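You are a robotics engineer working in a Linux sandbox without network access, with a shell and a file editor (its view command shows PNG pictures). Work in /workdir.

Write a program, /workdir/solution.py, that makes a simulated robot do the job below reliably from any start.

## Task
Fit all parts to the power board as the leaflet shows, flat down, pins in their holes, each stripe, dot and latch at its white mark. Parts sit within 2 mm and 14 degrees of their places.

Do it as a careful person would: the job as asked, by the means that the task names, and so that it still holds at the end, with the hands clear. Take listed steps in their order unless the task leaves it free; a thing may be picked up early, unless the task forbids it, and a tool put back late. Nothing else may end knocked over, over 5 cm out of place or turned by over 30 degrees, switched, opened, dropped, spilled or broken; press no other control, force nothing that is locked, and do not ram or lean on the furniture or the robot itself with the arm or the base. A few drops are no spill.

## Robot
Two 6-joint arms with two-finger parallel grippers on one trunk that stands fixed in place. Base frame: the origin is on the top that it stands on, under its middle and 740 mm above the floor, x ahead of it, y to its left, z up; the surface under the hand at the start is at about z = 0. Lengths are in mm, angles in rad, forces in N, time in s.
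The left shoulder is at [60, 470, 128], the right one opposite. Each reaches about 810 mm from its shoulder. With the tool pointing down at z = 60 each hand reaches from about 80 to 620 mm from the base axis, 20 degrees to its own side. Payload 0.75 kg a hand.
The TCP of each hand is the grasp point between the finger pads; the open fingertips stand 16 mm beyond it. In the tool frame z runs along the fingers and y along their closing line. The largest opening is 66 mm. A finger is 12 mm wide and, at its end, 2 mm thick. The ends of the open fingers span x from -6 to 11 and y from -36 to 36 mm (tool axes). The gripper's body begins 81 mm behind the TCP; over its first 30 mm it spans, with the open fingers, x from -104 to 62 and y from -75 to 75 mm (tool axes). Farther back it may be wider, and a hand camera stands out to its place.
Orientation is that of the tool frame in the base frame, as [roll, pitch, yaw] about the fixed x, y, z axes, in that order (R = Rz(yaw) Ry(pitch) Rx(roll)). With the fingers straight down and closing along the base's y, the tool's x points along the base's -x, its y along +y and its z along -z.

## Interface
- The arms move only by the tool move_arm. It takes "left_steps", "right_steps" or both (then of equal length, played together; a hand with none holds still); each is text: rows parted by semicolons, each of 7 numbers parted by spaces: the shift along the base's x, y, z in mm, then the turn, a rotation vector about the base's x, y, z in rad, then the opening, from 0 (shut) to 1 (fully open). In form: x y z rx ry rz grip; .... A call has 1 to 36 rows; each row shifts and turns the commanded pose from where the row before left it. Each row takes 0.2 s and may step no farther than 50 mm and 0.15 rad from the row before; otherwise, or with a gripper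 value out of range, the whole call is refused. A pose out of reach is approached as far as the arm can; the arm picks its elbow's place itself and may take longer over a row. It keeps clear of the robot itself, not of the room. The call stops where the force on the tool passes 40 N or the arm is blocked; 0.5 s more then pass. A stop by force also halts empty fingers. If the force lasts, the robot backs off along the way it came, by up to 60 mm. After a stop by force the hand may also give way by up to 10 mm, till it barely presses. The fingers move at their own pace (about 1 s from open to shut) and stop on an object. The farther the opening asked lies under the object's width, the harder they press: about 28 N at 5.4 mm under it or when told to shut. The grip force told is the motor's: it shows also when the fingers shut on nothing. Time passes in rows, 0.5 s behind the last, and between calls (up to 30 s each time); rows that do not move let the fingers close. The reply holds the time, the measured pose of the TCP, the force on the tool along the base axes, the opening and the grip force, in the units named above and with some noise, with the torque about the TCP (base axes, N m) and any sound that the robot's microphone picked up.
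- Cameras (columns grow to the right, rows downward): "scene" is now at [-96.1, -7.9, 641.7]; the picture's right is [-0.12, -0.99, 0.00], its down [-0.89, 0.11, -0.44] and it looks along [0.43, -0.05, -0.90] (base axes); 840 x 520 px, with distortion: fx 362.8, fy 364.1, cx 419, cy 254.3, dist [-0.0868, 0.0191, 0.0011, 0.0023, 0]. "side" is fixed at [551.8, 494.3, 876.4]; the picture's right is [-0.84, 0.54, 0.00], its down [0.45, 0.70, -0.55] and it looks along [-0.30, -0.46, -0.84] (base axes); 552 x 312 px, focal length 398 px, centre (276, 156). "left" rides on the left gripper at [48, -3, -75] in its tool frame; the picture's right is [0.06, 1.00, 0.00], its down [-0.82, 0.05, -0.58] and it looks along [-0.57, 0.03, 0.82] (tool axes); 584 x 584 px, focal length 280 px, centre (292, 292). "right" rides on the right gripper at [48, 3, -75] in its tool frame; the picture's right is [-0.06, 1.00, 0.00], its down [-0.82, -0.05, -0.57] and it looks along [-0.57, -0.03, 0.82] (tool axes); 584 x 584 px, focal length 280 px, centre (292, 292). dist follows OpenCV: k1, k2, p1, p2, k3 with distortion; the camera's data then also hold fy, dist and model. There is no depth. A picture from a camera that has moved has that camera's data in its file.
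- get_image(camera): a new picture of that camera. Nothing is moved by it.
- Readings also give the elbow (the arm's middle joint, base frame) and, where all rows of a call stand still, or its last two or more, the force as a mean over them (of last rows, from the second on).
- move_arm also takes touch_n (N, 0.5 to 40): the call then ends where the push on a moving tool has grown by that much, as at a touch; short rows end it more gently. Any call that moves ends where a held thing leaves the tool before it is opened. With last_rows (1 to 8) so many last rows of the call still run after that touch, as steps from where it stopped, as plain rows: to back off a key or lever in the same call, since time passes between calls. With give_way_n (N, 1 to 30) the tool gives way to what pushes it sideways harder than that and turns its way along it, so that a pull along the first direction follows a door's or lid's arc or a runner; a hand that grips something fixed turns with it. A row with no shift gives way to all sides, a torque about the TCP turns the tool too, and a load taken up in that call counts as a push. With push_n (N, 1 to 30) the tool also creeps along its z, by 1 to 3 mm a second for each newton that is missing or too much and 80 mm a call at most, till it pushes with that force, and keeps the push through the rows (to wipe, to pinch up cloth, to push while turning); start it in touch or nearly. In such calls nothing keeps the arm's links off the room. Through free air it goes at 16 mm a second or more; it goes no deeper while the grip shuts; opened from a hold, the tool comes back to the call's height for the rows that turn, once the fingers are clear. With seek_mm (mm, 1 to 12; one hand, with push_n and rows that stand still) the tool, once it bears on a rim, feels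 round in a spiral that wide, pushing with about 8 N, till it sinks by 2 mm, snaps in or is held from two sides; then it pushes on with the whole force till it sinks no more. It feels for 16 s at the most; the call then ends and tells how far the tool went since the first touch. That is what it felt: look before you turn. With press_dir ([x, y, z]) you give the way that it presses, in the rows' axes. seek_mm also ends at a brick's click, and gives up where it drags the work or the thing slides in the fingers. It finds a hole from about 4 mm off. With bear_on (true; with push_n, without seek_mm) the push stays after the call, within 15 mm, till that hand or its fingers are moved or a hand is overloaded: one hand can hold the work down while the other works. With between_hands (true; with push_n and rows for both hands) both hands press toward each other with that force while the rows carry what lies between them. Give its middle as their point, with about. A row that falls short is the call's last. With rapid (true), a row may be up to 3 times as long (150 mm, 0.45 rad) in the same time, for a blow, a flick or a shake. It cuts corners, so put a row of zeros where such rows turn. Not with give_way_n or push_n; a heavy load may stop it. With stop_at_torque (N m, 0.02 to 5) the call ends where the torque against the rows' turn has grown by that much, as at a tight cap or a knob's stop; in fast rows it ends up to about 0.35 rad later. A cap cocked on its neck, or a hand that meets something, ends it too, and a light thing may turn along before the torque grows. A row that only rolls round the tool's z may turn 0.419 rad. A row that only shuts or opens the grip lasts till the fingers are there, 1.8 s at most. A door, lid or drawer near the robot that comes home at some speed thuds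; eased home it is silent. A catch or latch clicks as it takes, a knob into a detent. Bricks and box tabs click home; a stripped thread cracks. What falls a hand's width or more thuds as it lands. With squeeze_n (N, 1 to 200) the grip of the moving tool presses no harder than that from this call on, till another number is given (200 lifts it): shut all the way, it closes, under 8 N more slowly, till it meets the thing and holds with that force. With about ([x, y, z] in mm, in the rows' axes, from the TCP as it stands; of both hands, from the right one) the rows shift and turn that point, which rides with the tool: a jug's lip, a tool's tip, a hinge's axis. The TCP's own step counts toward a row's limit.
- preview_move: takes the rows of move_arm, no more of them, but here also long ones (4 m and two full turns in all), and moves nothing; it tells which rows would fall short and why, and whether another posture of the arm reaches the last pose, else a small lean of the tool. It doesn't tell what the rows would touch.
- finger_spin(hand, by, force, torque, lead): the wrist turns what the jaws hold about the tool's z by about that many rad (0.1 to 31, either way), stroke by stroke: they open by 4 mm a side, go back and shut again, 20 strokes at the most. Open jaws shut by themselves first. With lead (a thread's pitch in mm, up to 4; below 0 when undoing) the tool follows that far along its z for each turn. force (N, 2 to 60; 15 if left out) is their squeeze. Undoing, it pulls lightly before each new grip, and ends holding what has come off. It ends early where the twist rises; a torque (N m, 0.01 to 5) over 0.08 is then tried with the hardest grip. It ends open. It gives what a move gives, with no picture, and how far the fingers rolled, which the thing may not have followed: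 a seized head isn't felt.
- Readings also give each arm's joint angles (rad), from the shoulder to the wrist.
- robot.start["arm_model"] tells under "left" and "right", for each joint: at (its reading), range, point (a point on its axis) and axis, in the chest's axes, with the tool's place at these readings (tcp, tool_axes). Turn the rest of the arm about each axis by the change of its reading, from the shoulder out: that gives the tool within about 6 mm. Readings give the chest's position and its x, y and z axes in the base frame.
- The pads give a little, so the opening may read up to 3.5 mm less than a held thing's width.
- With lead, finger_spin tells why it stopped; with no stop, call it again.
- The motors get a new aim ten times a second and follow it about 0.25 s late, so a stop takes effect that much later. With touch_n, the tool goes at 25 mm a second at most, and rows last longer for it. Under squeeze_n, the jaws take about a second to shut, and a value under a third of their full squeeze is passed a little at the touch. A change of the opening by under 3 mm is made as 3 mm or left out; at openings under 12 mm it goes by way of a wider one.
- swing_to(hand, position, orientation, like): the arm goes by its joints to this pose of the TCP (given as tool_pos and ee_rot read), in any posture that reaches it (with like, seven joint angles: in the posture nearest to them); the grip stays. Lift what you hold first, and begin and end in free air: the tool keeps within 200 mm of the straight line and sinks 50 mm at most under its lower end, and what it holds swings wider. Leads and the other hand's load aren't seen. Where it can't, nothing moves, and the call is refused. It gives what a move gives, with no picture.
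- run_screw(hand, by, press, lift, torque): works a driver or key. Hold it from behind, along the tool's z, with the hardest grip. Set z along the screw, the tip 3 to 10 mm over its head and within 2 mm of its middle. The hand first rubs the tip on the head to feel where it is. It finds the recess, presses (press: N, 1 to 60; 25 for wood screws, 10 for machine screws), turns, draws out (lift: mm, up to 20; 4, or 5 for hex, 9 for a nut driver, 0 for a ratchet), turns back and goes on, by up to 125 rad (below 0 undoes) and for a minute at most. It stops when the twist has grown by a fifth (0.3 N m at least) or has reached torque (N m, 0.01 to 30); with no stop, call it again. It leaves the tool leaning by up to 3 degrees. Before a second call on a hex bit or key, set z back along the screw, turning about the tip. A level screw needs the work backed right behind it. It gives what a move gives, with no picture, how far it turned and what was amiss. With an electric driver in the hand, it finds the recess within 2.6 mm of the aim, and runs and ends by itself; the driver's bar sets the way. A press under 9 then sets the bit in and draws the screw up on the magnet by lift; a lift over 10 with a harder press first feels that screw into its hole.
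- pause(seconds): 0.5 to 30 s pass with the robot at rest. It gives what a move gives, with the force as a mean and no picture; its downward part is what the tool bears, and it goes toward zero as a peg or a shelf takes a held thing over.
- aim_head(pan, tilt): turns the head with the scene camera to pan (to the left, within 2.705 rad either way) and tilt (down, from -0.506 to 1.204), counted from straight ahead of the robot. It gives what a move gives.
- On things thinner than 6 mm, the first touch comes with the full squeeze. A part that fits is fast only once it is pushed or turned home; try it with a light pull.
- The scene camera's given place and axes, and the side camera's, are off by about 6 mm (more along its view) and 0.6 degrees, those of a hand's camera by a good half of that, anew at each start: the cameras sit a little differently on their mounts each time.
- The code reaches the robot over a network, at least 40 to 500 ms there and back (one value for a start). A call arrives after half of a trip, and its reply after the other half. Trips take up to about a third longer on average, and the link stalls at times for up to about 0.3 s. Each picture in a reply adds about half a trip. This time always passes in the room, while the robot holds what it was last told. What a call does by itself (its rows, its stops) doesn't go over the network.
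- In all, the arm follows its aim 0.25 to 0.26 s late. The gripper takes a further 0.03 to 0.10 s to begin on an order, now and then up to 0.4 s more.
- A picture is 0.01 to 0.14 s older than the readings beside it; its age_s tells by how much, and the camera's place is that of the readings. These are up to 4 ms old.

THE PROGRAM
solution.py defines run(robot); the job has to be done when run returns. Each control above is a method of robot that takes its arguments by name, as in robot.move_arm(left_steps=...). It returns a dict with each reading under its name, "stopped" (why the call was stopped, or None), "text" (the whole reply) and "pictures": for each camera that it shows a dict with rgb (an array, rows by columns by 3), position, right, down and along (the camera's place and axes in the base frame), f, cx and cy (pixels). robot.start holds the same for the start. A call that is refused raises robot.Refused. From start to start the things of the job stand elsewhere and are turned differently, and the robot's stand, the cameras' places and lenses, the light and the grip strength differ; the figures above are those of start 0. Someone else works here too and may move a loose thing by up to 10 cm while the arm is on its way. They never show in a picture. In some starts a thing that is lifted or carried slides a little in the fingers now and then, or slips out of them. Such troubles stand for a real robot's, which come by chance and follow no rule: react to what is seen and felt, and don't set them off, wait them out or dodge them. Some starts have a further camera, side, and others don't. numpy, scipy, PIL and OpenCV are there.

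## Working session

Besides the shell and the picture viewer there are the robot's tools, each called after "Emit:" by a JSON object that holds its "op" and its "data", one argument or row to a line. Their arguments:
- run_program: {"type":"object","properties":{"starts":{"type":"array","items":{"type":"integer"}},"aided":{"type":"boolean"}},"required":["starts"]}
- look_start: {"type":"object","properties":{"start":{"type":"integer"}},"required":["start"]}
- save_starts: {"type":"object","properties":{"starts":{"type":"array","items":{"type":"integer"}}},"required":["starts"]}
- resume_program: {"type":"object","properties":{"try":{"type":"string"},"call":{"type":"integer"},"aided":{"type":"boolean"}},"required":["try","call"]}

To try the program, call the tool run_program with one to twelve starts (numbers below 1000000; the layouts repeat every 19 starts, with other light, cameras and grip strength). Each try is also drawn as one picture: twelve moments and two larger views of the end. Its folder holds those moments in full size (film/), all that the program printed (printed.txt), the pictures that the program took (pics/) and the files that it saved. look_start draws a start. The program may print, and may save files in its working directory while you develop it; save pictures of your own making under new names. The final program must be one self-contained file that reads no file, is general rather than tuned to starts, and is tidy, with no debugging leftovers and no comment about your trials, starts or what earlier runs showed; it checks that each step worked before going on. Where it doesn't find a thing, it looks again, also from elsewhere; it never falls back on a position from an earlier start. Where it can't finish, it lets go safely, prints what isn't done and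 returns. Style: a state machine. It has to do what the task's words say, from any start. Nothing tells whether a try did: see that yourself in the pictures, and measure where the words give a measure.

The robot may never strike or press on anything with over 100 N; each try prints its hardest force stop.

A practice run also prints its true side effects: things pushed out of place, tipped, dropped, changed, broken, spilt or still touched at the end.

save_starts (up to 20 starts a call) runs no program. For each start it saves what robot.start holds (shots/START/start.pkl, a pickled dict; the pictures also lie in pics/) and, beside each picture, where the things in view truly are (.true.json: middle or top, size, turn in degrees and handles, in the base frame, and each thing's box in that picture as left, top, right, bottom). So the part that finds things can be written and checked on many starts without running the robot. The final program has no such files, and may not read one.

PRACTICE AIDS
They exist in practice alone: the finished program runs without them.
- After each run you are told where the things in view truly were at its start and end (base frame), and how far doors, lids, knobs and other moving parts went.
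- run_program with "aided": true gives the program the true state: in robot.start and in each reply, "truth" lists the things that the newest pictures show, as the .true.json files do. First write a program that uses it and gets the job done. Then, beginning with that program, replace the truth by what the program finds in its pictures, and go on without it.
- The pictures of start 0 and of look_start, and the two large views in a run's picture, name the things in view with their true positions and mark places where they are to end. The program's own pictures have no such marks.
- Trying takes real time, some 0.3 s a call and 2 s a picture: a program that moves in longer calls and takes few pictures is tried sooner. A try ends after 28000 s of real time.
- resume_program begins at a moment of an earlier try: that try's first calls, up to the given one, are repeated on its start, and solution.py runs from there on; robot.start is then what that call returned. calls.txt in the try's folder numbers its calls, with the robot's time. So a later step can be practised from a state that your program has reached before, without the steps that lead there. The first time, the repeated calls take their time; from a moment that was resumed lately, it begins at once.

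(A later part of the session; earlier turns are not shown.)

View /workdir/tmp/a.png

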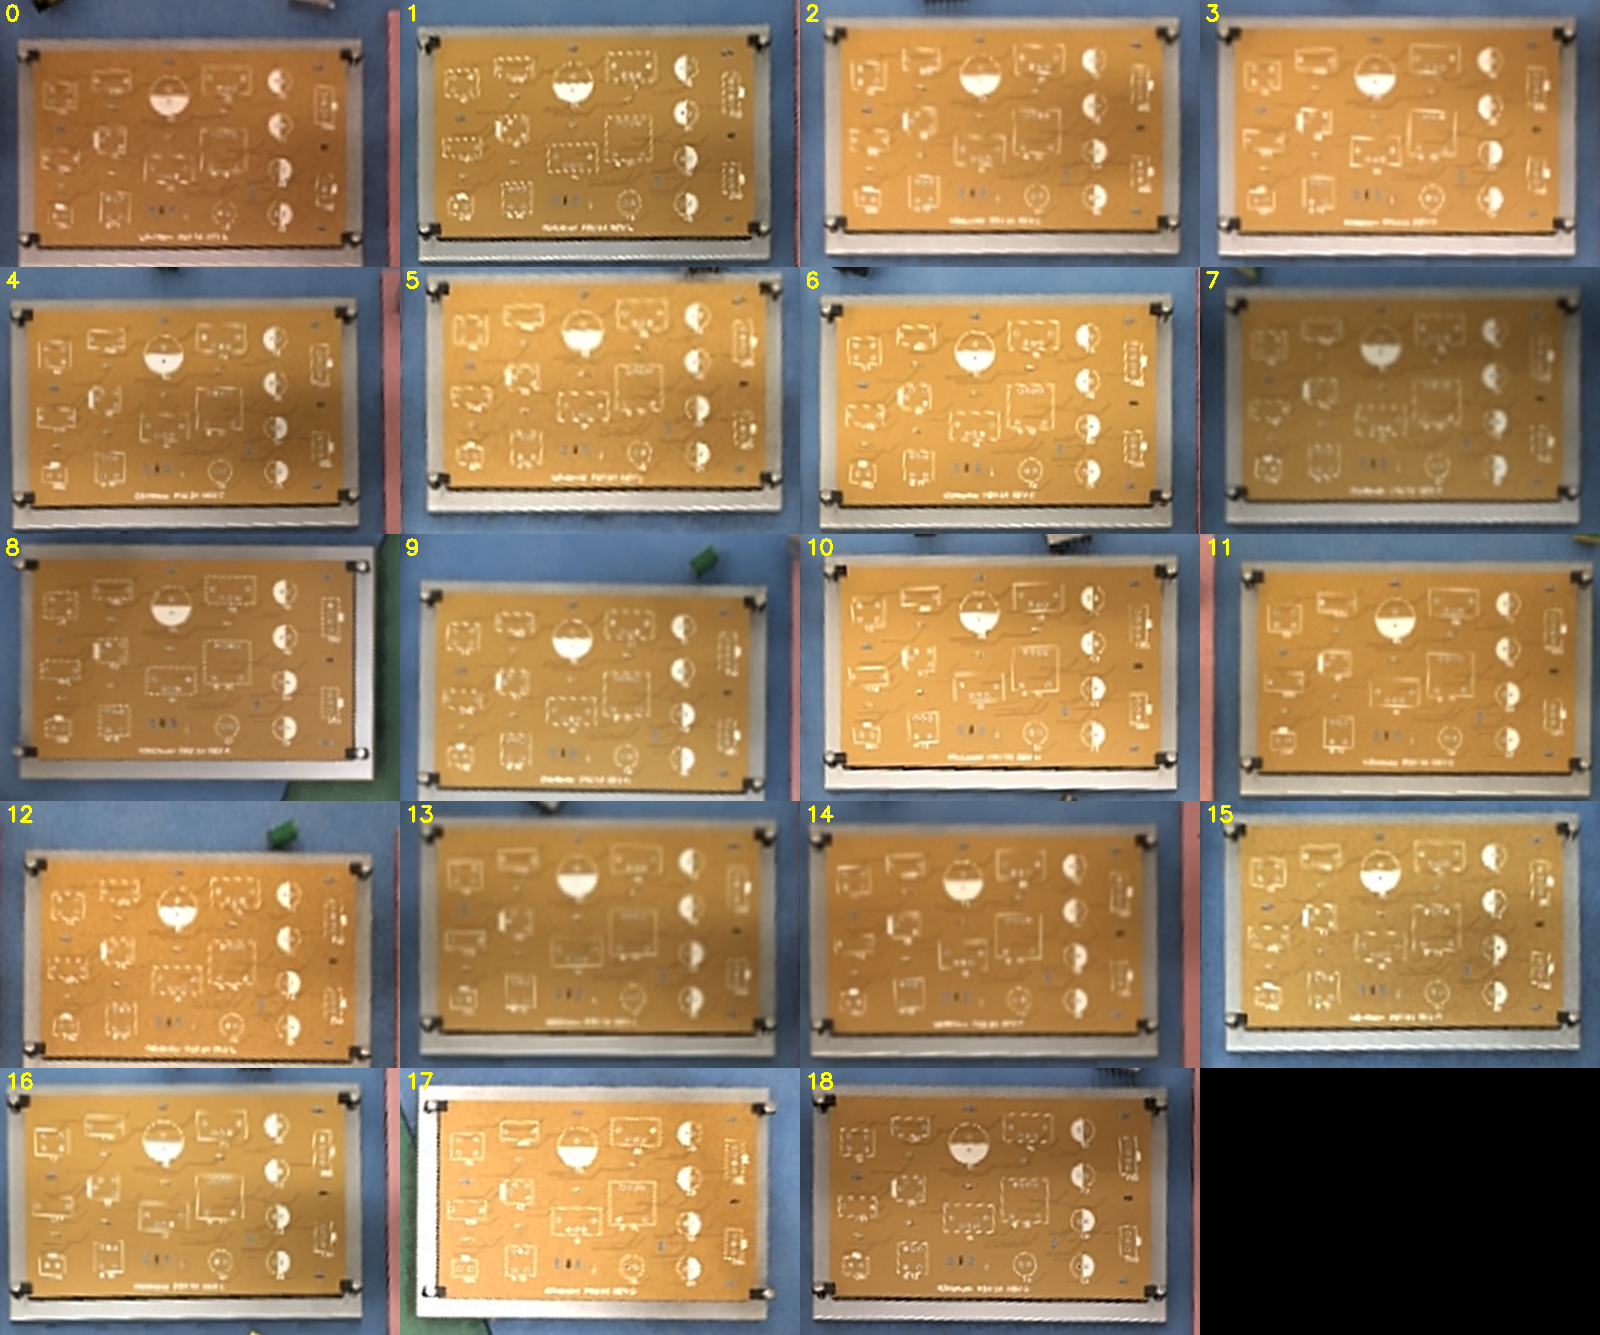

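View /workdir/tmp/b.png

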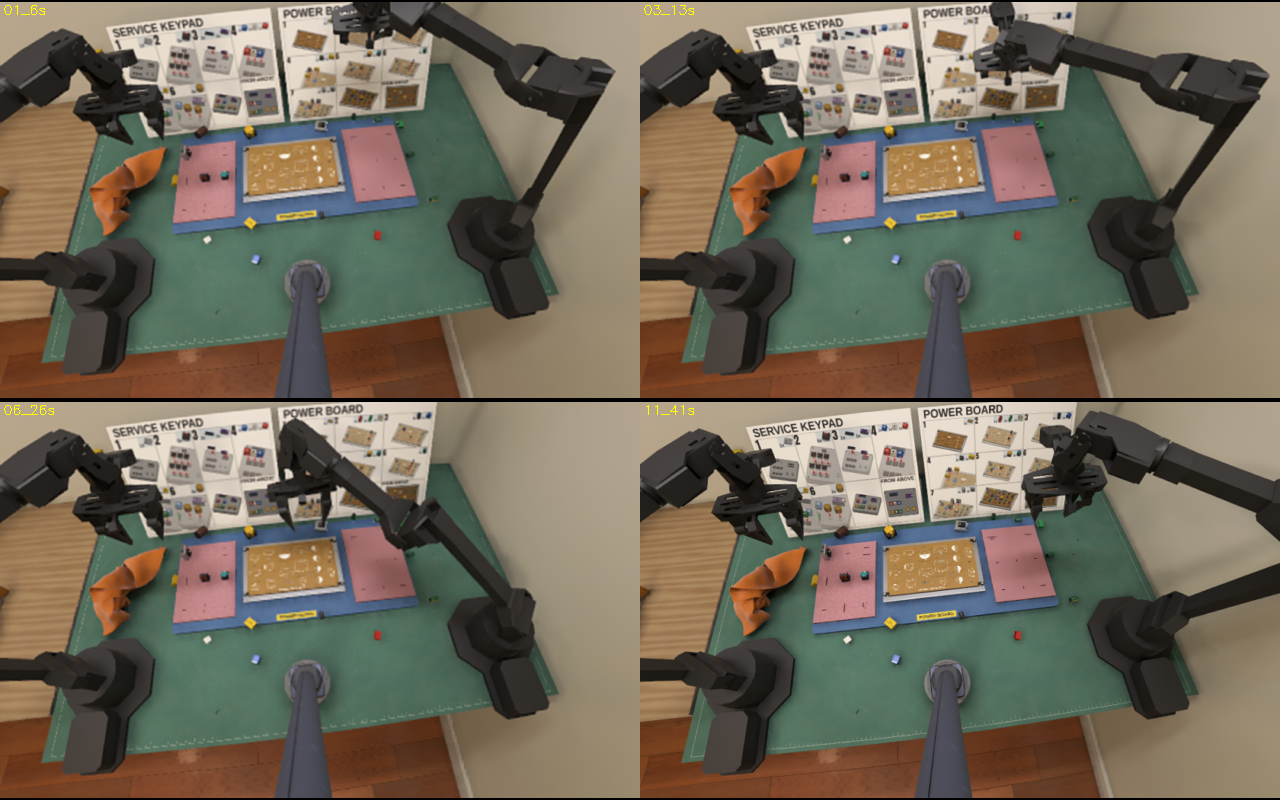

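```bash
mkdir -p /workdir/dev && cd /workdir && cat > dev/kin.py <<'E'
import numpy as np
from scipy.spatial.transform import Rotation as Rot
SIDE={'left':1.0,'right':-1.0}
LO=np.array([-3.05433,-1.81514,0.03491,-3.05433,-1.8326,-3.05433])
HI=np.array([3.05433,1.22173,3.10669,3.05433,2.19911,3.05433])
def rx(a): c,s=np.cos(a),np.sin(a); return np.array([[1,0,0],[0,c,-s],[0,s,c]])
def ry(a): c,s=np.cos(a),np.sin(a); return np.array([[c,0,s],[0,1,0],[-s,0,c]])
def rz(a): c,s=np.cos(a),np.sin(a); return np.array([[c,-s,0],[s,c,0],[0,0,1]])
def pose(R,p):
    T=np.eye(4); T[:3,:3]=R; T[:3,3]=p; return T
def inv(T):
    return pose(T[:3,:3].T,-T[:3,:3].T@T[:3,3])
UP=np.array([59.55,0,300.]); FORE=300.; HAND=199.7
def fk(h,q,frames=False):
    s=-SIDE[h]
    sh=np.array([60,470*SIDE[h],128.])
    R1=rz(s*q[0]); R2=R1@ry(q[1]); el=sh+R2@UP
    R3=R2@ry(q[2]); wr=el+R3[:,2]*FORE
    R4=R3@rz(s*q[3]); R5=R4@ry(q[4]); R6=R5@rz(s*q[5])
    T=pose(R6,wr+R6[:,2]*HAND)
    if frames: return T,np.array([sh,sh,el,wr,wr,wr]),np.array([s*R1[:,2],R2[:,1],R3[:,1],s*R4[:,2],R5[:,1],s*R6[:,2]])
    return T
def wrap(a): return (a+np.pi)%(2*np.pi)-np.pi
def ik(h,T):
    s=-SIDE[h]
    w=T[:3,3]-T[:3,2]*HAND-np.array([60,470*SIDE[h],128.])
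    a=np.arctan2(w[1],w[0]); r=np.hypot(w[0],w[1]); d=np.linalg.norm(w); L=np.linalg.norm(UP)
    c=(d*d-L*L-FORE**2)/(2*L*FORE)
    if abs(c)>1: return []
    bend=np.arccos(c); o=np.arctan2(UP[0],UP[2])
    q2=np.arctan2(r,w[2])-np.arctan2(FORE*np.sin(bend),L+FORE*np.cos(bend))-o
    q3=bend+o
    M=(rz(a)@ry(q2+q3)).T@T[:3,:3]
    out=[]
    for g in (1,-1):
        q5=g*np.arccos(np.clip(M[2,2],-1,1))
        q4=np.arctan2(g*M[1,2],g*M[0,2]); q6=np.arctan2(g*M[2,1],-g*M[2,0])
        out.append(np.array([s*a,q2,q3,s*q4,q5,s*q6]))
    return out
def q6(r,h): return np.delete(np.array(r[h+'_joint angles'],float),2)
def tool(r,h): return pose(Rot.from_euler('xyz',r[h+'_ee_rot']).as_matrix(),r[h+'_tool_pos'])
def diff(A,B): return np.r_[A[:3,3]-B[:3,3],Rot.from_matrix(A[:3,:3]@B[:3,:3].T).as_rotvec()]
def campose(p): return pose(np.array([p['right'],p['down'],p['along']]).T,p['position'])
E
cd dev && python3 -c "
from kin import *
import pickle
np.set_printoptions(precision=4,suppress=True,linewidth=160)
for s in range(0,19,3):
    st=pickle.load(open(f'../shots/{s}/start.pkl','rb'))
    for h in ('left','right'):
        m=st['arm_model'][h]; q=np.delete(m['at'],2)
        T,P,A=fk(h,q,True)
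        print(s,h,T[:3,3]-np.array(m['tcp'])-[0,0,128], P[2]-m['point'][3]-[0,0,128],P[4]-m['point'][5]-[0,0,128],np.abs(A-np.delete(m['axis'],2,0)).max(1).max().round(4), diff(T,tool(st,h)), np.abs(ik(h,T)[0]-q).max().round(5))
        if s<4: print((inv(tool(st,h))@campose(st['pictures'][h]))[:3].ravel())
"

```

```text
0 left [-0.117   0.0277  0.0131] [-0.0261  0.0109 -0.013 ] [ 0.0346 -0.0378  0.0009] 0.0001 [-0.317   0.1277  0.1131 -0.0008  0.0008 -0.0011] 0.0
[  0.0608  -0.817   -0.5734  48.0359   0.9981   0.0499   0.0347  -3.3758   0.0003  -0.5745   0.8185 -75.4974]
0 right [-0.0662  0.0445  0.0266] [ 0.0182  0.0247 -0.0773] [-0.0442  0.04    0.0133] 0.0001 [ 0.0338 -0.0555  0.1266 -0.0009  0.0016  0.0016] 0.0
[ -0.0577  -0.8174  -0.5732  47.6676   0.9983  -0.047   -0.0335   2.4363   0.0003  -0.5742   0.8188 -74.3863]
3 left [-0.1106 -0.0046  0.0103] [-0.0502  0.0443 -0.0188] [-0.0582  0.0126 -0.0063] 0.0001 [ 0.2894 -0.1046  0.0103 -0.0002  0.0008 -0.0015] 0.0
[  0.0594  -0.816   -0.5749  48.177    0.9982   0.0486   0.0343  -3.0733   0.      -0.576    0.8175 -75.1986]
3 right [-0.0723  0.0239 -0.0124] [ 0.006   0.0435 -0.0696] [ 0.0342 -0.0296 -0.0276] 0.0001 [-0.2723 -0.3761 -0.1124 -0.0002  0.001   0.0001] 0.0
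[ -0.0606  -0.8162  -0.5746  48.3704   0.9982  -0.0496  -0.0349   2.5406   0.      -0.5756   0.8178 -74.3902]
6 left [-0.0486  0.045  -0.0232] [-0.0339  0.0067  0.0024] [-0.0148  0.0243 -0.0377] 0.0001 [-0.0486 -0.055  -0.1232  0.      0.0007 -0.0011] 0.0
6 right [-0.0474 -0.0208  0.0742] [-0.0618  0.03   -0.0164] [-0.0343  0.0211 -0.0368] 0.0002 [-0.1474 -0.1208  0.1742 -0.0001  0.0001  0.0012] 0.0
9 left [-0.1249  0.0185 -0.073 ] [-0.0419 -0.0274 -0.0838] [-0.0493 -0.0183 -0.0829] 0.0001 [-0.0249 -0.1815  0.027   0.0006  0.0019 -0.0006] 0.0
9 right [-0.0278 -0.005   0.0389] [ 0.0662  0.0383 -0.0453] [-0.0021  0.0036 -0.0831] 0.0001 [-0.1278 -0.005   0.2389 -0.0004 -0.0003 -0.0004] 0.0
12 left [-0.1017  0.0859  0.0072] [ 0.0064  0.0424 -0.0797] [ 0.0487 -0.0293 -0.0054] 0.0001 [-0.2017 -0.1141 -0.1928 -0.0005  0.0008 -0.0002] 0.0
12 right [-0.0735  0.003   0.0292] [ 0.0461  0.0444 -0.0139] [-0.0369  0.0501 -0.0845] 0.0001 [ 0.0265  0.103  -0.0708 -0.0006  0.0002  0.0018] 0.0
15 left [-0.1141 -0.0162  0.0532] [-0.045   0.0564 -0.0365] [0.0357 0.0003 0.0357] 0.0001 [-0.1141 -0.2162  0.0532  0.0003  0.0003 -0.0011] 0.0
15 right [-0.0993  0.0241  0.0045] [-0.0573 -0.0525  0.0055] [-0.0406  0.0155 -0.0093] 0.0001 [ 0.0007  0.2241  0.1045 -0.0004  0.0003  0.0008] 0.0
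18 left [-0.1172 -0.06   -0.0293] [-0.0143  0.0318 -0.024 ] [ 0.0464 -0.053  -0.0442] 0.0001 [-0.0172 -0.06    0.0707  0.0004  0.0013 -0.002 ] 0.0
18 right [-0.0854  0.0103  0.0279] [-0.0157  0.0146 -0.0577] [ 0.0275 -0.0012  0.0173] 0.0001 [-0.1854 -0.1897  0.0279  0.0006  0.0016  0.0007] 0.0
```

```bash
cd /workdir && cat > dev/drv.py <<'E'
import pickle, time
from kin import *
np.set_printoptions(precision=3,suppress=True,linewidth=170)
DOWN=np.diag([-1.,1.,-1.])
CAM={h:pose(np.array([[0.0594*s,-0.8165,-0.574],[0.9982,0.0486*s,0.0343*s],[0,-0.575,0.818]]),[48,-2.9*s,-75]) for h,s in SIDE.items()}
for h in CAM: CAM[h][:3,:3]=Rot.from_matrix(CAM[h][:3,:3]).as_matrix()
class Drv:
    def __init__(s,robot):
        s.r=robot; s.last=robot.start; s.log=[]
        s.cmd={h:q6(robot.start,h) for h in SIDE}; s.g={h:1.0 for h in SIDE}
    def rows(s,h,q,g,lin=40,ang=0.13):
        q0=s.cmd[h]; n=1
        while True:
            Ts=[fk(h,q0+(q-q0)*k/n) for k in range(n+1)]
            D=np.array([diff(b,a) for a,b in zip(Ts,Ts[1:])])
            if np.linalg.norm(D[:,:3],axis=1).max()<lin and np.linalg.norm(D[:,3:],axis=1).max()<ang: break
            n+=1
        return ['%.3f %.3f %.3f %.5f %.5f %.5f %.3f'%(*d,g) for d in D]
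    def goq(s,h,q,g=None,still=0,lin=40,ang=0.13,**kw):
        if g is not None: s.g[h]=g
        rows=s.rows(h,q,s.g[h],lin,ang)+['0 0 0 0 0 0 %.3f'%s.g[h]]*still
        for i in range(0,len(rows),36):
            r=s.r.move_arm(**{h+'_steps':'; '.join(rows[i:i+36])},**kw)
        s.cmd[h]=q.copy(); s.last=r
        s.log.append(('move',h,q.copy(),{k:v for k,v in r.items() if k!='pictures'}))
        extra=[l for l in r['text'].split('\n') if l.split(':')[0] not in r]
        if extra or r['stopped']: print('   !',r['stopped'],extra)
        return r
    def solve(s,h,T,m=0.08):
        c=[q for q in ik(h,T)[:1] if (q>LO+m).all() and (q<HI-m).all()]
        return c[0] if c else None
    def pic(s,c,tag=None):
        r=s.r.get_image(camera=c)
        s.log.append(('pic',c,r['pictures'][c],{k:v for k,v in s.last.items() if k!='pictures'},tag,r.get('truth')))
        return r['pictures'][c]
    def save(s): pickle.dump(s.log,open('log.pkl','wb'))
def look_pose(h,target,dist,R):
    C=pose(R,[0,0,0])@CAM[h]
    return pose(R,np.array(target)-C[:3,2]*dist-C[:3,3])
E
cat > solution.py <<'E'
import sys; sys.path.insert(0,'/workdir/dev')
from drv import *
def run(robot):
    d=Drv(robot); t0=time.time()
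    b=[t for t in robot.start['truth'] if t['name']=='power board'][0]
    c=np.array(b['centre']); c[2]=22
    print(robot.preview_move(left_steps='0 0 10 0 0 0 1; 900 0 0 0 0 0 1')['text'])
    rng=np.random.default_rng(1)
    park={h:np.array([0.1,-0.5,1.7,0,1.7,0]) for h in SIDE}
    for h in SIDE: d.goq(h,park[h])
    d.pic('scene')
    for h in SIDE:
        n=0
        while n<22:
            yaw=rng.uniform(-2.4,2.4)-SIDE[h]*0.9; R=rz(yaw)@ry(rng.uniform(-0.6,0.65))@rx(rng.uniform(-.25,.25))@DOWN
            if n<5: R=rz(-SIDE[h]*0.9+rng.uniform(-1.5,1.5))@DOWN
            T=look_pose(h,c+[rng.uniform(-70,50),rng.uniform(-100,100),0],rng.uniform(150,260),R)
            q=d.solve(h,T)
            if q is None or T[2,3]<75 or T[0,3]>430 or abs(q[3])>1.4 or q[4]<0.4 or (T[:3,3]-T[:3,2]*110)[0]>430 or (T[:3,3]-T[:3,2]*110)[0]<160: continue
            if min(fk(h,d.cmd[h]+(q-d.cmd[h])*k)[2,3] for k in np.linspace(0,1,12))<70: continue
            r=d.goq(h,q); n+=1
            print(h,n,q,q6(r,h)-q)
            d.pic(h)
        d.goq(h,d.solve(h,pose(rz(-SIDE[h]*0.9)@DOWN,[300,SIDE[h]*100,200])))
        d.goq(h,park[h])
    d.save(); print('real',time.time()-t0)
E
(sleep 60; top -b -n 1 | head -15 > tmp/top.txt) >/dev/null 2>&1 &
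```

```text
(no output)
```

Emit:
{"op": "run_program", "data": {
  "starts": [0,1,17],
  "aided": true
}}

```text
start 0: the program ran to its end; ended at 175 s after 96 calls; force stops 0; side effects: none; picture: runs/004_start0/film.png
truly, at the start (base frame, mm): power board middle [310.0, 10.0, 19.0], turned -90.0 degrees; mains connector middle [134.0, 234.0, 5.0], turned -56.0 degrees; output connector middle [430.0, -327.0, 6.0], turned 178.0 degrees; backlight connector middle [94.0, -184.0, 5.0], turned -18.0 degrees; relay middle [70.0, 115.0, 10.0], turned -26.0 degrees; drum choke middle [164.0, -52.0, 14.0], turned -81.0 degrees; film capacitor middle [164.0, 124.0, 14.0], turned -134.0 degrees; film capacitor middle [314.0, 336.0, 9.0], turned -1.0 degrees; line choke middle [305.0, 245.0, 23.0], turned -90.0 degrees; small transformer middle [305.0, 191.0, 21.0], turned 90.0 degrees; large transformer middle [441.0, 122.0, 23.0], turned 29.0 degrees; small capacitor middle [173.0, -351.0, 7.0], turned 9.0 degrees; small capacitor middle [471.0, -191.0, 13.0], turned 84.0 degrees; small capacitor middle [447.0, -260.0, 15.0], turned 3.0 degrees; small capacitor middle [317.0, -327.0, 6.0], turned -163.0 degrees; heat sink middle [390.0, 301.0, 28.0], turned 0.0 degrees
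truly, at the end (base frame, mm): power board middle [310.0, 10.0, 19.0], turned -90.0 degrees; mains connector middle [134.0, 234.0, 5.0], turned -56.0 degrees; output connector middle [430.0, -327.0, 6.0], turned 178.0 degrees; backlight connector middle [94.0, -184.0, 5.0], turned -18.0 degrees; relay middle [70.0, 115.0, 10.0], turned -26.0 degrees; drum choke middle [164.0, -52.0, 14.0], turned -81.0 degrees; film capacitor middle [164.0, 124.0, 14.0], turned -134.0 degrees; film capacitor middle [314.0, 336.0, 9.0], turned -1.0 degrees; line choke middle [305.0, 245.0, 23.0], turned -90.0 degrees; small transformer middle [305.0, 191.0, 21.0], turned 90.0 degrees; large transformer middle [441.0, 122.0, 23.0], turned 29.0 degrees; small capacitor middle [173.0, -351.0, 7.0], turned 9.0 degrees; small capacitor middle [471.0, -191.0, 13.0], turned 84.0 degrees; small capacitor middle [447.0, -260.0, 15.0], turned 3.0 degrees; small capacitor middle [317.0, -327.0, 6.0], turned -163.0 degrees; heat sink middle [390.0, 301.0, 28.0], turned 0.0 degrees
4]
left 19 [ 0.703  0.554  1.216  0.278  1.517 -1.387] [ 0.028  0.066 -0.129 -0.07   0.057  0.127]
left 20 [ 0.758  0.645  1.153  0.25   1.564 -2.186] [ 0.01   0.022 -0.064 -0.042 -0.009  0.104]
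left 21 [ 1.263  0.332  1.42  -0.481  1.468 -1.816] [-0.003  0.059 -0.038 -0.05  -0.021  0.069]
left 22 [ 1.395  0.745  0.845 -0.561  1.525 -1.511] [-0.056 -0.138  0.202 -0.027 -0.038 -0.062]
right 1 [1.291 0.478 1.254 0.    1.41  1.694] [ 0.002 -0.021  0.022 -0.012  0.004  0.001]
right 2 [ 0.999  0.387  1.313  0.     1.442 -0.128] [-0.004  0.03  -0.004  0.016  0.01  -0.003]
right 3 [ 1.128  0.183  1.58   0.     1.378 -0.133] [-0.013  0.028 -0.014  0.016  0.018 -0.008]
right 4 [1.319 0.4   1.248 0.    1.493 1.762] [ 0.006 -0.018  0.017 -0.014  0.001  0.004]
right 5 [ 1.116  0.217  1.808  0.     1.117 -0.204] [-0.008  0.019 -0.003  0.021  0.021 -0.016]
right 6 [1.208 0.267 1.48  0.15  1.266 1.377] [ 0.002 -0.023  0.023 -0.009 -0.008  0.005]
right 7 [ 1.372  0.916  0.586 -0.28   1.742  1.894] [-0.033 -0.185  0.264  0.095 -0.136 -0.121]
right 8 [ 1.22   0.882  0.512 -0.034  1.794  1.943] [-0.035 -0.156  0.279  0.079 -0.143 -0.14 ]
right 9 [ 1.365  0.475  1.199 -0.158  1.497  1.898] [-0.046 -0.075  0.093  0.097 -0.043 -0.154]
right 10 [1.125 0.63  1.133 0.003 1.435 1.677] [-0.046 -0.113  0.127  0.093 -0.034 -0.171]
right 11 [ 1.031  0.772  0.797 -0.009  1.779  0.237] [-0.029  0.026 -0.097  0.056  0.178 -0.118]
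right 12 [ 1.059  0.693  0.776 -0.009  1.559 -1.347] [ 0.021  0.051 -0.088 -0.092  0.15  -0.088]
right 13 [ 0.904  0.174  1.821  0.282  1.039 -0.842] [ 0.005  0.021 -0.084 -0.076  0.197 -0.062]
right 14 [ 0.928  0.334  1.509  0.01   1.234 -0.845] [ 0.006 -0.011 -0.059 -0.05   0.173 -0.08 ]
right 15 [ 1.344  0.433  1.397 -0.115  1.299  1.621] [-0.052 -0.054  0.06   0.113  0.003 -0.193]
right 16 [0.849 0.848 0.698 0.544 1.774 1.564] [-0.046 -0.122  0.196  0.079 -0.055 -0.157]
right 17 [ 1.331  0.779  0.79  -0.504  1.843 -1.448] [ 0.006  0.017  0.016 -0.055  0.079 -0.032]
right 18 [ 0.923  0.34   1.438  0.11   1.274 -1.88 ] [ 0.019  0.004 -0.028 -0.093  0.1    0.032]
right 19 [ 1.156  0.273  1.475 -0.24   1.462 -1.115] [-0.002  0.027 -0.046 -0.031  0.126 -0.033]
right 20 [ 1.347  0.43   1.405 -0.127  1.122  1.103] [-0.045 -0.081  0.051  0.101  0.025 -0.108]
right 21 [ 1.127  0.558  0.982 -0.313  1.534 -1.641] [ 0.018 -0.022 -0.003 -0.071  0.087 -0.008]
right 22 [0.683 0.591 1.012 0.544 1.85  0.756] [-0.048  0.002  0.018  0.065  0.056 -0.032]
real 189.33660459518433

start 1: the program ran to its end; ended at 154 s after 96 calls; force stops 0; side effects: none; picture: runs/004_start1/film.png
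truly, at the start (base frame, mm): power board middle [360.0, -40.0, 19.0], turned -90.0 degrees; mains connector middle [185.0, 190.0, 5.0], turned -109.0 degrees; output connector middle [441.0, -329.0, 18.0], turned -90.0 degrees; backlight connector middle [261.0, -451.0, 5.0], turned -168.0 degrees; relay middle [173.0, 120.0, 10.0], turned -78.0 degrees; drum choke middle [240.0, -36.0, 15.0], turned -97.0 degrees; film capacitor middle [202.0, 41.0, 10.0], turned 71.0 degrees; film capacitor middle [355.0, 249.0, 22.0], turned 0.0 degrees; line choke middle [355.0, 195.0, 23.0], turned -90.0 degrees; small transformer middle [326.0, 138.0, 21.0], turned -123.0 degrees; large transformer middle [490.0, 138.0, 24.0], turned 146.0 degrees; small capacitor middle [152.0, -369.0, 7.0], turned 24.0 degrees; small capacitor middle [499.0, -116.0, 14.0], turned 103.0 degrees; small capacitor middle [471.0, -369.0, 8.0], turned -180.0 degrees; small capacitor middle [515.0, -325.0, 12.0], turned 66.0 degrees; heat sink middle [484.0, 244.0, 27.0], turned 103.0 degrees
truly, at the end (base frame, mm): power board middle [360.0, -40.0, 19.0], turned -90.0 degrees; mains connector middle [185.0, 190.0, 5.0], turned -109.0 degrees; output connector middle [441.0, -329.0, 18.0], turned -90.0 degrees; backlight connector middle [261.0, -451.0, 5.0], turned -168.0 degrees; relay middle [173.0, 120.0, 10.0], turned -78.0 degrees; drum choke middle [240.0, -36.0, 15.0], turned -97.0 degrees; film capacitor middle [202.0, 41.0, 10.0], turned 71.0 degrees; film capacitor middle [355.0, 249.0, 22.0], turned 0.0 degrees; line choke middle [355.0, 195.0, 23.0], turned -90.0 degrees; small transformer middle [326.0, 138.0, 21.0], turned -123.0 degrees; large transformer middle [490.0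, 138.0, 24.0], turned 146.0 degrees; small capacitor middle [152.0, -369.0, 7.0], turned 24.0 degrees; small capacitor middle [499.0, -116.0, 14.0], turned 103.0 degrees; small capacitor middle [471.0, -369.0, 8.0], turned -180.0 degrees; small capacitor middle [515.0, -325.0, 12.0], turned 66.0 degrees; heat sink middle [484.0, 244.0, 27.0], turned 103.0 degrees
3 -0.29 ]
left 19 [ 1.109  0.571  1.263 -0.253  1.395 -0.112] [-0.058  0.01  -0.055  0.003  0.075 -0.251]
left 20 [ 1.121  0.618  0.873 -0.09   1.726 -0.342] [-0.062  0.036 -0.089 -0.018  0.096 -0.241]
left 21 [1.144 0.842 0.74  0.232 1.457 0.958] [-0.069  0.01  -0.054  0.03   0.088 -0.235]
left 22 [ 1.203  0.581  0.978 -0.39   1.808 -0.814] [-0.058  0.067 -0.081 -0.036  0.056 -0.256]
right 1 [1.096 0.468 1.292 0.    1.382 0.965] [-0.003 -0.032  0.043 -0.003 -0.015 -0.003]
right 2 [0.981 0.576 1.164 0.    1.402 0.748] [ 0.003 -0.03   0.049  0.002 -0.023  0.011]
right 3 [ 0.775  0.041  1.803  0.     1.298 -0.494] [-0.007  0.024 -0.011  0.019  0.018 -0.005]
right 4 [ 0.726  0.39   1.429  0.     1.323 -1.446] [-0.005  0.006 -0.015  0.016  0.044 -0.004]
right 5 [ 0.942  0.213  1.664  0.     1.265 -0.485] [-0.015  0.028 -0.016  0.023  0.025 -0.028]
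right 6 [ 1.174  0.689  0.959 -0.46   1.618 -1.803] [-0.008  0.011 -0.022  0.013  0.04  -0.01 ]
right 7 [ 1.     0.223  1.829 -0.087  0.748 -0.365] [-0.009  0.027 -0.012  0.033  0.022 -0.045]
right 8 [0.659 0.535 1.15  0.577 1.696 0.857] [ 0.001 -0.022  0.026 -0.01  -0.014  0.   ]
right 9 [ 1.3    0.481  1.207 -0.199  1.472  1.779] [-0.001  0.022  0.011 -0.003 -0.001 -0.004]
right 10 [1.063 0.674 0.779 0.211 1.884 1.773] [ 0.009 -0.011  0.012 -0.023 -0.001  0.002]
right 11 [ 1.12   0.569  1.174 -0.513  1.544 -0.87 ] [-0.012  0.035 -0.013  0.028  0.022 -0.011]
right 12 [ 0.75   0.254  1.685  0.22   1.129 -1.237] [-0.005  0.032 -0.02   0.009  0.039 -0.009]
right 13 [ 1.134  0.764  0.917 -0.194  1.932 -0.128] [-0.008 -0.02   0.025  0.019 -0.003 -0.005]
right 14 [ 1.045  0.541  1.186 -0.198  1.508 -0.113] [-0.003  0.037 -0.018  0.018  0.023 -0.014]
right 15 [ 1.241  0.638  1.132 -0.481  1.213 -1.561] [-0.009  0.004 -0.018  0.025  0.045 -0.02 ]
right 16 [1.016 0.922 0.315 0.231 1.817 1.294] [ 0.003 -0.034  0.069 -0.013 -0.032 -0.009]
right 17 [ 1.028  0.964  0.495 -0.106  1.762  2.044] [ 0.002 -0.02   0.022 -0.013 -0.003 -0.002]
right 18 [ 1.214  0.591  1.215 -0.242  1.475  2.642] [ 0.001  0.043 -0.019 -0.011  0.029 -0.005]
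right 19 [ 0.901  0.136  1.769  0.234  1.131 -0.255] [-0.007  0.018 -0.001  0.012  0.014 -0.01 ]
right 20 [ 1.054  0.494  1.293 -0.453  1.043 -1.785] [-0.005  0.009 -0.022  0.025  0.055 -0.018]
right 21 [ 0.734  0.115  1.827  0.12   0.967 -1.388] [-0.004  0.03  -0.021  0.013  0.04  -0.015]
right 22 [0.95  0.196 1.709 0.196 1.21  0.054] [-0.011 -0.016  0.012  0.01   0.005 -0.017]
real 170.5450804233551

start 17: the program ran to its end; ended at 176 s after 96 calls; force stops 0; side effects: none; picture: runs/004_start17/film.png
truly, at the start (base frame, mm): power board middle [265.0, 16.0, 19.0], turned -22.0 degrees; mains connector middle [236.0, 186.0, 19.0], turned -180.0 degrees; output connector middle [334.0, -316.0, 7.0], turned 174.0 degrees; backlight connector middle [175.0, -341.0, 5.0], turned 15.0 degrees; relay middle [117.0, 216.0, 10.0], turned 107.0 degrees; drum choke middle [220.0, -171.0, 20.0], turned -90.0 degrees; film capacitor middle [176.0, 286.0, 14.0], turned -77.0 degrees; film capacitor middle [305.0, 299.0, 22.0], turned 0.0 degrees; line choke middle [305.0, 245.0, 23.0], turned -90.0 degrees; small transformer middle [470.0, 73.0, 10.0], turned 0.0 degrees; large transformer middle [390.0, 191.0, 25.0], turned -90.0 degrees; small capacitor middle [168.0, -270.0, 14.0], turned 30.0 degrees; small capacitor middle [305.0, -171.0, 22.0], turned -90.0 degrees; small capacitor middle [388.0, -224.0, 23.0], turned 0.0 degrees; small capacitor middle [255.0, -270.0, 23.0], turned -37.0 degrees; heat sink middle [456.0, 306.0, 17.0], turned -92.0 degrees
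truly, at the end (base frame, mm): power board middle [265.0, 16.0, 19.0], turned -22.0 degrees; mains connector middle [236.0, 186.0, 19.0], turned -180.0 degrees; output connector middle [334.0, -316.0, 7.0], turned 174.0 degrees; backlight connector middle [175.0, -341.0, 5.0], turned 15.0 degrees; relay middle [117.0, 216.0, 10.0], turned 107.0 degrees; drum choke middle [220.0, -171.0, 20.0], turned -90.0 degrees; film capacitor middle [176.0, 286.0, 14.0], turned -77.0 degrees; film capacitor middle [305.0, 299.0, 22.0], turned 0.0 degrees; line choke middle [305.0, 245.0, 23.0], turned -90.0 degrees; small transformer middle [470.0, 73.0, 10.0], turned 0.0 degrees; large transformer middle [390.0, 191.0, 25.0], turned -90.0 degrees; small capacitor middle [168.0, -270.0, 14.0], turned 30.0 degrees; small capacitor middle [305.0, -171.0, 22.0], turned -90.0 degrees; small capacitor middle [388.0, -224.0, 23.0], turned 0.0 degrees; small capacitor middle [255.0, -270.0, 23.0], turned -37.0 degrees; heat sink middle [456.0, 306.0, 17.0], turned -92.0 degrees
 [-0.004 -0.026  0.022 -0.011 -0.     0.   ]
left 19 [1.142 0.469 1.307 0.14  1.036 2.546] [ 0.005 -0.003  0.    -0.027  0.027  0.011]
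left 20 [ 1.207  0.6    1.113 -0.377  1.701 -0.845] [-0.015 -0.    -0.008  0.023  0.023 -0.015]
left 21 [ 0.96   0.442  1.193 -0.081  1.591 -1.267] [-0.007  0.047 -0.036  0.006  0.041 -0.005]
left 22 [1.142 0.668 1.064 0.175 1.34  1.331] [-0.002 -0.022  0.034 -0.009 -0.005 -0.006]
right 1 [1.102 0.212 1.779 0.    1.15  0.115] [-0.013 -0.025  0.001  0.019  0.012 -0.019]
right 2 [ 1.188  0.499  1.343  0.     1.299 -1.068] [-0.012 -0.005 -0.004  0.021  0.033 -0.011]
right 3 [ 1.104  0.578  0.97   0.     1.594 -0.686] [-0.004  0.001 -0.014  0.024  0.031 -0.016]
right 4 [1.243 0.487 1.327 0.    1.328 1.562] [ 0.007  0.014  0.012 -0.014 -0.007  0.002]
right 5 [ 1.049  0.141  1.801  0.     1.2   -0.303] [-0.007  0.018 -0.014  0.024  0.023 -0.009]
right 6 [ 1.202 -0.092  1.986  0.147  1.11   0.653] [-0.005  0.003 -0.003 -0.     0.007 -0.005]
right 7 [ 1.083 -0.208  2.416 -0.017  0.443 -0.346] [-0.013 -0.003 -0.014  0.068  0.042 -0.069]
right 8 [ 1.274  0.246  1.81  -0.008  0.628 -0.498] [-0.014 -0.021  0.012  0.048  0.021 -0.048]
right 9 [ 1.065  0.57   1.231  0.098  1.523 -2.004] [ 0.003  0.015 -0.032  0.     0.057  0.009]
right 10 [1.239 0.391 1.24  0.009 1.606 0.097] [-0.009  0.028 -0.011  0.022  0.005 -0.011]
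right 11 [1.126 0.445 1.4   0.309 1.334 2.244] [ 0.015 -0.009 -0.019 -0.035  0.026  0.018]
right 12 [1.221 0.447 1.43  0.318 0.928 1.998] [ 0.011 -0.012 -0.008 -0.042  0.018  0.048]
right 13 [1.288 0.67  1.024 0.017 1.436 1.617] [ 0.005 -0.017  0.02  -0.008 -0.005  0.013]
right 14 [ 1.184 -0.106  2.027  0.014  1.078  0.346] [ 0.001  0.005 -0.011  0.012  0.013 -0.002]
right 15 [1.093 0.561 1.256 0.24  0.917 2.273] [ 0.017 -0.011  0.004 -0.05   0.018  0.034]
right 16 [1.288 0.52  1.302 0.022 1.24  0.659] [-0.002  0.018  0.01   0.011 -0.011  0.004]
right 17 [ 1.266  0.027  1.971 -0.004  1.013  0.474] [-0.002  0.004 -0.004  0.018  0.012 -0.006]
right 18 [ 0.896  0.215  1.649  0.271  1.347 -0.758] [-0.006 -0.007 -0.003  0.02   0.027  0.002]
right 19 [ 1.355  0.596  1.134 -0.247  1.269  0.686] [-0.018 -0.034  0.042  0.034 -0.007 -0.066]
right 20 [1.213 0.912 0.511 0.268 1.908 1.42 ] [-0.009 -0.069  0.121 -0.003 -0.056 -0.059]
right 21 [0.978 0.791 0.926 0.323 1.977 0.784] [-0.016  0.007  0.037  0.007 -0.015 -0.035]
right 22 [0.761 0.366 1.44  0.646 1.461 1.175] [-0.016  0.008  0.014  0.002  0.009 -0.044]
real 192.38347506523132
```

```bash
cd /workdir; cat tmp/top.txt | cut -c1-120; head -c 2600 runs/004_start0/printed.txt; grep -c '!' runs/004_start*/printed.txt;  grep '!' runs/004_start*/printed.txt | cut -c1-300 | sort | uniq -c | head; ls -la --time-style=full-iso runs/004_start*/log.pkl runs/004_start*/solution.py
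```

```text
top - 17:55:22 up 12 min,  0 users,  load average: 0.07, 0.02, 0.00
Tasks: 91 total, 1 running, 90 sleep, 0 d-sleep, 0 stopped, 0 zombie
%Cpu(s):  7.3 us,  2.4 sy,  0.0 ni, 90.2 id,  0.0 wa,  0.0 hi,  0.0 si,  0.0 st 
MiB Mem :   3984.7 total,   3569.9 free,    446.6 used,    179.1 buff/cache     
MiB Swap:      0.0 total,      0.0 free,      0.0 used.   3538.1 avail Mem 

  PID USER      PR  NI    VIRT    RES    SHR S  %CPU  %MEM     TIME+ COMMAND
 1187 agent     20   0  260032  83760  35056 S   9.9   2.1   0:00.38 python3.13
 1184 agent     20   0   19892  16232   8812 S   5.0   0.4   0:00.08 python3.13
    1 root      10 -10   68800  15852  10072 S   0.0   0.4   0:02.80 process_a+
    2 root      20   0       0      0      0 S   0.0   0.0   0:00.00 kthreadd
    3 root      20   0       0      0      0 S   0.0   0.0   0:00.00 pool_work+
    4 root       0 -20       0      0      0 I   0.0   0.0   0:00.00 kworker/R+
    5 root       0 -20       0      0      0 I   0.0   0.0   0:00.00 kworker/R+
    6 root       0 -20       0      0      0 I   0.0   0.0   0:00.00 kworker/R+
left hand would fall short: row 2 (row 2: the arm is stretched; short by 746.0 mm and 0.0 rad; no clear posture reaches the last pose from here)
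left 1 [ 1.311  0.697  0.794 -0.     1.651  1.757] [ 0.001 -0.009  0.016 -0.016  0.005 -0.003]
left 2 [ 1.259  0.569  1.03  -0.     1.543  1.12 ] [ 0.006  0.031 -0.002 -0.009  0.003  0.006]
left 3 [ 1.198  0.376  1.356 -0.     1.409  0.008] [-0.002  0.027 -0.005  0.009  0.008 -0.003]
left 4 [ 1.143  0.657  1.031 -0.     1.454  1.628] [ 0.007 -0.013  0.021 -0.014 -0.007 -0.003]
left 5 [ 0.863  0.312  1.497 -0.     1.333 -1.19 ] [-0.004  0.042 -0.029  0.017  0.039 -0.006]
left 6 [1.089 0.589 1.06  0.099 1.335 1.875] [ 0.005 -0.006  0.01  -0.022  0.002  0.008]
left 7 [ 1.393  0.367  1.537 -0.44   1.2    2.06 ] [-0.056  0.069 -0.092  0.094  0.034 -0.032]
left 8 [ 0.784 -0.001  2.003  0.366  0.983 -0.464] [ 0.021  0.109 -0.139 -0.08   0.113  0.153]
left 9 [ 1.004 -0.131  2.323  0.124  0.484 -0.354] [ 0.005  0.086 -0.119 -0.094  0.125  0.166]
left 10 [1.111 0.424 1.286 0.298 1.279 1.435] [-0.043  0.089 -0.138  0.062  0.112  0.035]
left 11 [ 1.166  0.646  0.993 -0.163  1.644  0.043] [-0.007  0.164 -0.286 -0.024  0.204  0.043]
left 12 [1.148 0.506 1.296 0.219 1.181 2.186] [-0.04   0.087 -0.083  0.076  0.039  0.003]
left 13 [ 0.934  0.251  1.619 -0.011  1.126 -1.727] [ 0.026  0.067 -0.062 -0.076  0.007  0.134]
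left 14 [ 1.298  0.488  1.438 -0.564  1.479 -1.141] [ 0.001  0.046 -0.056 -0.061  0.025  0.064]
left 15 [ 1.107  0.044  1.807  0.046  1.175 -0.38 ] [ 0.01   0.117 -0.135 -0.058  0.117  0.094]
left 16 [ 1.141  0.447  1.474 -0.216  1.484 -0.737] [ 0.009  0.068 -0.1   -0.058  0.08   0.084]
left 17 [ 1.035  0.032  2.083  0.23   0.595 -0.169] [-0.002  0.099 -0.137 -0.073  0.145  0.136]
left 18 [0.734 0.362 1.341 0.612 1.35  1.873] [-0.022  0.069 -0.084  0.063  0.041  0.054]
left 19 [ 0.703  0.554  1.216  0.278  1.517 -1.387] [ 0.028  0.066 -0.129 -0.07   0.057  0.127]
left 20 [ 0.758  0.645  1.153  0.25   1.564 -2.186] [ 0.01   0.022 -0.064 -0.042 -0.009  0.104]
left 21 [ 1.263  0.332  1.42  -0.481  1.468 -1.816] [-0.003  0.059 -0.038 -0.05  -0.021  0.069]
left 22 [ 1.395  0.745  0.845 -0.561  1.525 -1.511] [-0.056 -0.138  0.202 -0.027 -0.038 -0.062]
right 1 [1.291 0.478 1.254 0.    1.41  1.694] [ 0.002 -0.021  0.022 -0.012  0.004  0.001]
right 2 [ 0.999  0.387  1.313  0.     1.442 -0.128] [-0.004  0.03  -0.004  0.016  0.01  -0.003]
right 3 [ 1.128  0.183  1.58   0.     1.378 -0.133] [-0.013  0.028 -0.014  0.016  0.018 -0.008]
right 4 [1.319 0.4   1.248 0.    1.493 1.762] [ 0.006 -0.018  0.017 -0.014  0.001  0.004]
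righruns/004_start0/printed.txt:0
runs/004_start1/printed.txt:0
runs/004_start17/printed.txt:0
-rw-r--r-- 1 agent agent 46679730 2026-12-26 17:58:01.858285112 +0000 runs/004_start0/log.pkl
-rw-r--r-- 1 agent agent     1299 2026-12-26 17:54:51.753834825 +0000 runs/004_start0/solution.py
-rw-r--r-- 1 agent agent 46678783 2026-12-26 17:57:42.586284299 +0000 runs/004_start1/log.pkl
-rw-r--r-- 1 agent agent     1299 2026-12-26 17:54:51.234161504 +0000 runs/004_start1/solution.py
-rw-r--r-- 1 agent agent 46678769 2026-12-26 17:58:05.974285286 +0000 runs/004_start17/log.pkl
-rw-r--r-- 1 agent agent     1299 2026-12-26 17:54:52.806344118 +0000 runs/004_start17/solution.py
```

```bash
cd /workdir/dev && python3 -c "
from drv import *
L=pickle.load(open('../runs/004_start0/log.pkl','rb'))
pt=0;pq={}
for e in L:
    if e[0]=='move':
        _,h,q,r=e
        if h=='left' or len(pq.get('right',[]))<10: print(h,round(r['time_s']-pt,1),diff(tool(r,h),fk(h,q)),q-pq[h][-1] if h in pq else '', r[h+'_wrist_force'])
        pt=r['time_s']; pq.setdefault(h,[]).append(q)
print([k for k in r])
" | head -36
```

```text
left 2.9 [ 5.256 -0.957  3.068 -0.014  0.004 -0.005]  [6.3, -0.7, 4.5]
right 3.1 [3.556 0.057 3.568 0.014 0.016 0.   ]  [5.5, 1.3, 5.9]
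left 5.1 [ 1.412  4.545 -0.198  0.016 -0.013 -0.002] [ 1.211  1.197 -0.906 -0.    -0.049  1.757] [-3.6, 14.1, -4.0]
left 2.1 [ -1.008  -0.312 -15.764   0.033   0.      0.002] [-0.051 -0.128  0.236  0.    -0.108 -0.637] [3.7, -16.6, 2.4]
left 2.9 [ -0.893  -0.077 -11.738   0.027   0.02    0.002] [-0.061 -0.193  0.326  0.    -0.134 -1.112] [4.3, -11.6, 1.2]
left 3.7 [-1.918  2.472  0.469  0.008 -0.014 -0.011] [-0.056  0.28  -0.325  0.     0.045  1.62 ] [-6.1, 12.3, -3.2]
left 5.1 [ -1.276  -0.924 -10.077   0.028   0.047   0.003] [-0.28  -0.345  0.466  0.    -0.121 -2.817] [7.5, -8.8, 0.7]
left 5.7 [ 0.83   3.379 -0.284  0.016 -0.017  0.003] [ 0.227  0.277 -0.437  0.099  0.002  3.065] [-6.8, 12.3, -3.4]
left 2.1 [ 12.484  -8.32  -12.134   0.004   0.086   0.069] [ 0.303 -0.222  0.477 -0.54  -0.136  0.185] [3.9, -11.1, 0.7]
left 4.1 [ 12.666 -11.166  -4.996   0.11    0.055   0.06 ] [-0.609 -0.368  0.467  0.806 -0.216 -2.523] [7.2, -7.3, 0.7]
left 2.0 [13.24  -8.583 -2.937  0.084  0.049  0.086] [ 0.221 -0.13   0.32  -0.242 -0.499  0.109] [5.6, -6.4, -0.4]
left 4.2 [14.467 -7.376  0.399  0.028  0.093  0.049] [ 0.107  0.556 -1.038  0.174  0.794  1.79 ] [-5.9, 11.4, -2.8]
left 3.6 [12.548 -9.556  0.81   0.078 -0.001  0.085] [ 0.055  0.222 -0.293 -0.461  0.365 -1.392] [-7.6, 17.8, -5.1]
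left 4.9 [ 11.912  -9.211 -17.037   0.007   0.087   0.053] [-0.018 -0.14   0.303  0.382 -0.463  2.143] [7.0, -13.6, -0.1]
left 7.1 [ 10.977 -11.353 -10.525   0.037  -0.04    0.085] [-0.214 -0.255  0.323 -0.23  -0.055 -3.913] [6.2, -9.8, 0.9]
left 2.3 [12.222 -7.742  1.042 -0.005 -0.081  0.043] [ 0.364  0.237 -0.18  -0.554  0.353  0.586] [-3.0, 10.6, -0.9]
left 3.3 [ 12.969 -11.443  -5.996   0.11   -0.001   0.064] [-0.191 -0.444  0.369  0.61  -0.304  0.762] [3.9, -10.0, 1.8]
left 2.3 [11.619 -7.369  1.681  0.057 -0.066  0.07 ] [ 0.034  0.403 -0.333 -0.261  0.308 -0.357] [-4.6, 10.3, -2.0]
left 3.2 [12.057 -9.843 -6.954  0.101  0.061  0.067] [-0.106 -0.415  0.609  0.446 -0.888  0.568] [4.2, -7.3, -0.5]
left 5.1 [ 11.968 -10.218  -0.237  -0.019   0.085   0.049] [-0.301  0.33  -0.743  0.382  0.755  2.041] [-10.0, 6.7, -3.7]
left 6.3 [ 12.403 -10.523   1.188   0.079  -0.038   0.07 ] [-0.03   0.192 -0.125 -0.335  0.167 -3.26 ] [4.2, -3.5, 3.4]
left 2.5 [13.77  -8.983  4.214  0.024 -0.063  0.083] [ 0.055  0.091 -0.063 -0.028  0.047 -0.798] [0.5, 2.2, 1.3]
left 2.4 [ 13.466 -11.752 -11.289  -0.015  -0.058   0.044] [ 0.505 -0.314  0.267 -0.731 -0.097  0.369] [3.9, -11.4, 1.7]
left 1.9 [25.79  43.336 15.44   0.071 -0.012 -0.018] [ 0.131  0.413 -0.575 -0.081  0.057  0.306] [-1.7, 13.9, -3.6]
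left 4.5 [29.2   37.     6.5    0.032  0.064 -0.047] [-0.399 -0.462  0.442  0.561  0.047  1.606] [6.9, -8.8, 2.6]
left 3.1 [32.356 40.343 17.868 -0.019  0.05  -0.047] [-0.895 -0.783  0.413  0.     0.128 -0.095] [6.0, 0.1, 5.7]
right 4.4 [-0.835 -5.917  3.764 -0.009 -0.011  0.004] [ 1.191  0.978 -0.446  0.    -0.29   1.694] [-3.3, -10.0, -0.1]
right 3.5 [ -1.371  -0.244 -12.977  -0.021   0.033  -0.004] [-0.292 -0.091  0.059  0.     0.032 -1.823] [5.0, 8.9, -0.6]
right 1.7 [ 2.176  0.023 -7.034 -0.02   0.029 -0.009] [ 0.129 -0.204  0.267  0.    -0.064 -0.005] [4.7, 9.2, 0.9]
right 3.9 [-0.779 -4.437  3.059 -0.005 -0.015  0.002] [ 0.191  0.217 -0.332  0.     0.116  1.895] [-1.6, -10.4, -2.6]
right 3.9 [-2.318 -2.902 -5.907 -0.023  0.031 -0.001] [-0.203 -0.183  0.559  0.    -0.377 -1.966] [4.4, 9.3, -1.4]
right 3.9 [-0.666 -5.172  2.942  0.005 -0.012 -0.004] [ 0.092  0.05  -0.328  0.15   0.149  1.581] [-4.0, -9.2, -3.4]
right 2.1 [ -2.967 -18.27   18.644   0.046   0.093   0.118] [ 0.164  0.649 -0.894 -0.43   0.476  0.517] [-2.8, -15.4, -3.2]
right 1.7 [ -3.528 -17.422   3.343   0.048   0.07    0.113] [-0.152 -0.034 -0.074  0.246  0.052  0.049] [-2.3, -5.3, -4.3]
right 1.7 [ -1.505 -15.475   6.585   0.03    0.094   0.101] [ 0.145 -0.406  0.687 -0.124 -0.297 -0.045] [2.8, 11.0, 1.7]
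['stopped', 'text', 'time_s', 'left_tool_pos', 'left_ee_rot', 'left_wrist_force', 'left_torque', 'left_opening', 'left_grip_force', 'left_joint angles', 'left_elbow', 'right_tool_pos', 'right_ee_rot', 'right_wrist_force', 'right_torque', 'right_opening', 'right_grip_force', 'right_joint angles', 'right_elbow', "right joints allow a turn about the tool's z of", 'chest position', 'chest axes', 'head pan, tilt', 'truth']
```

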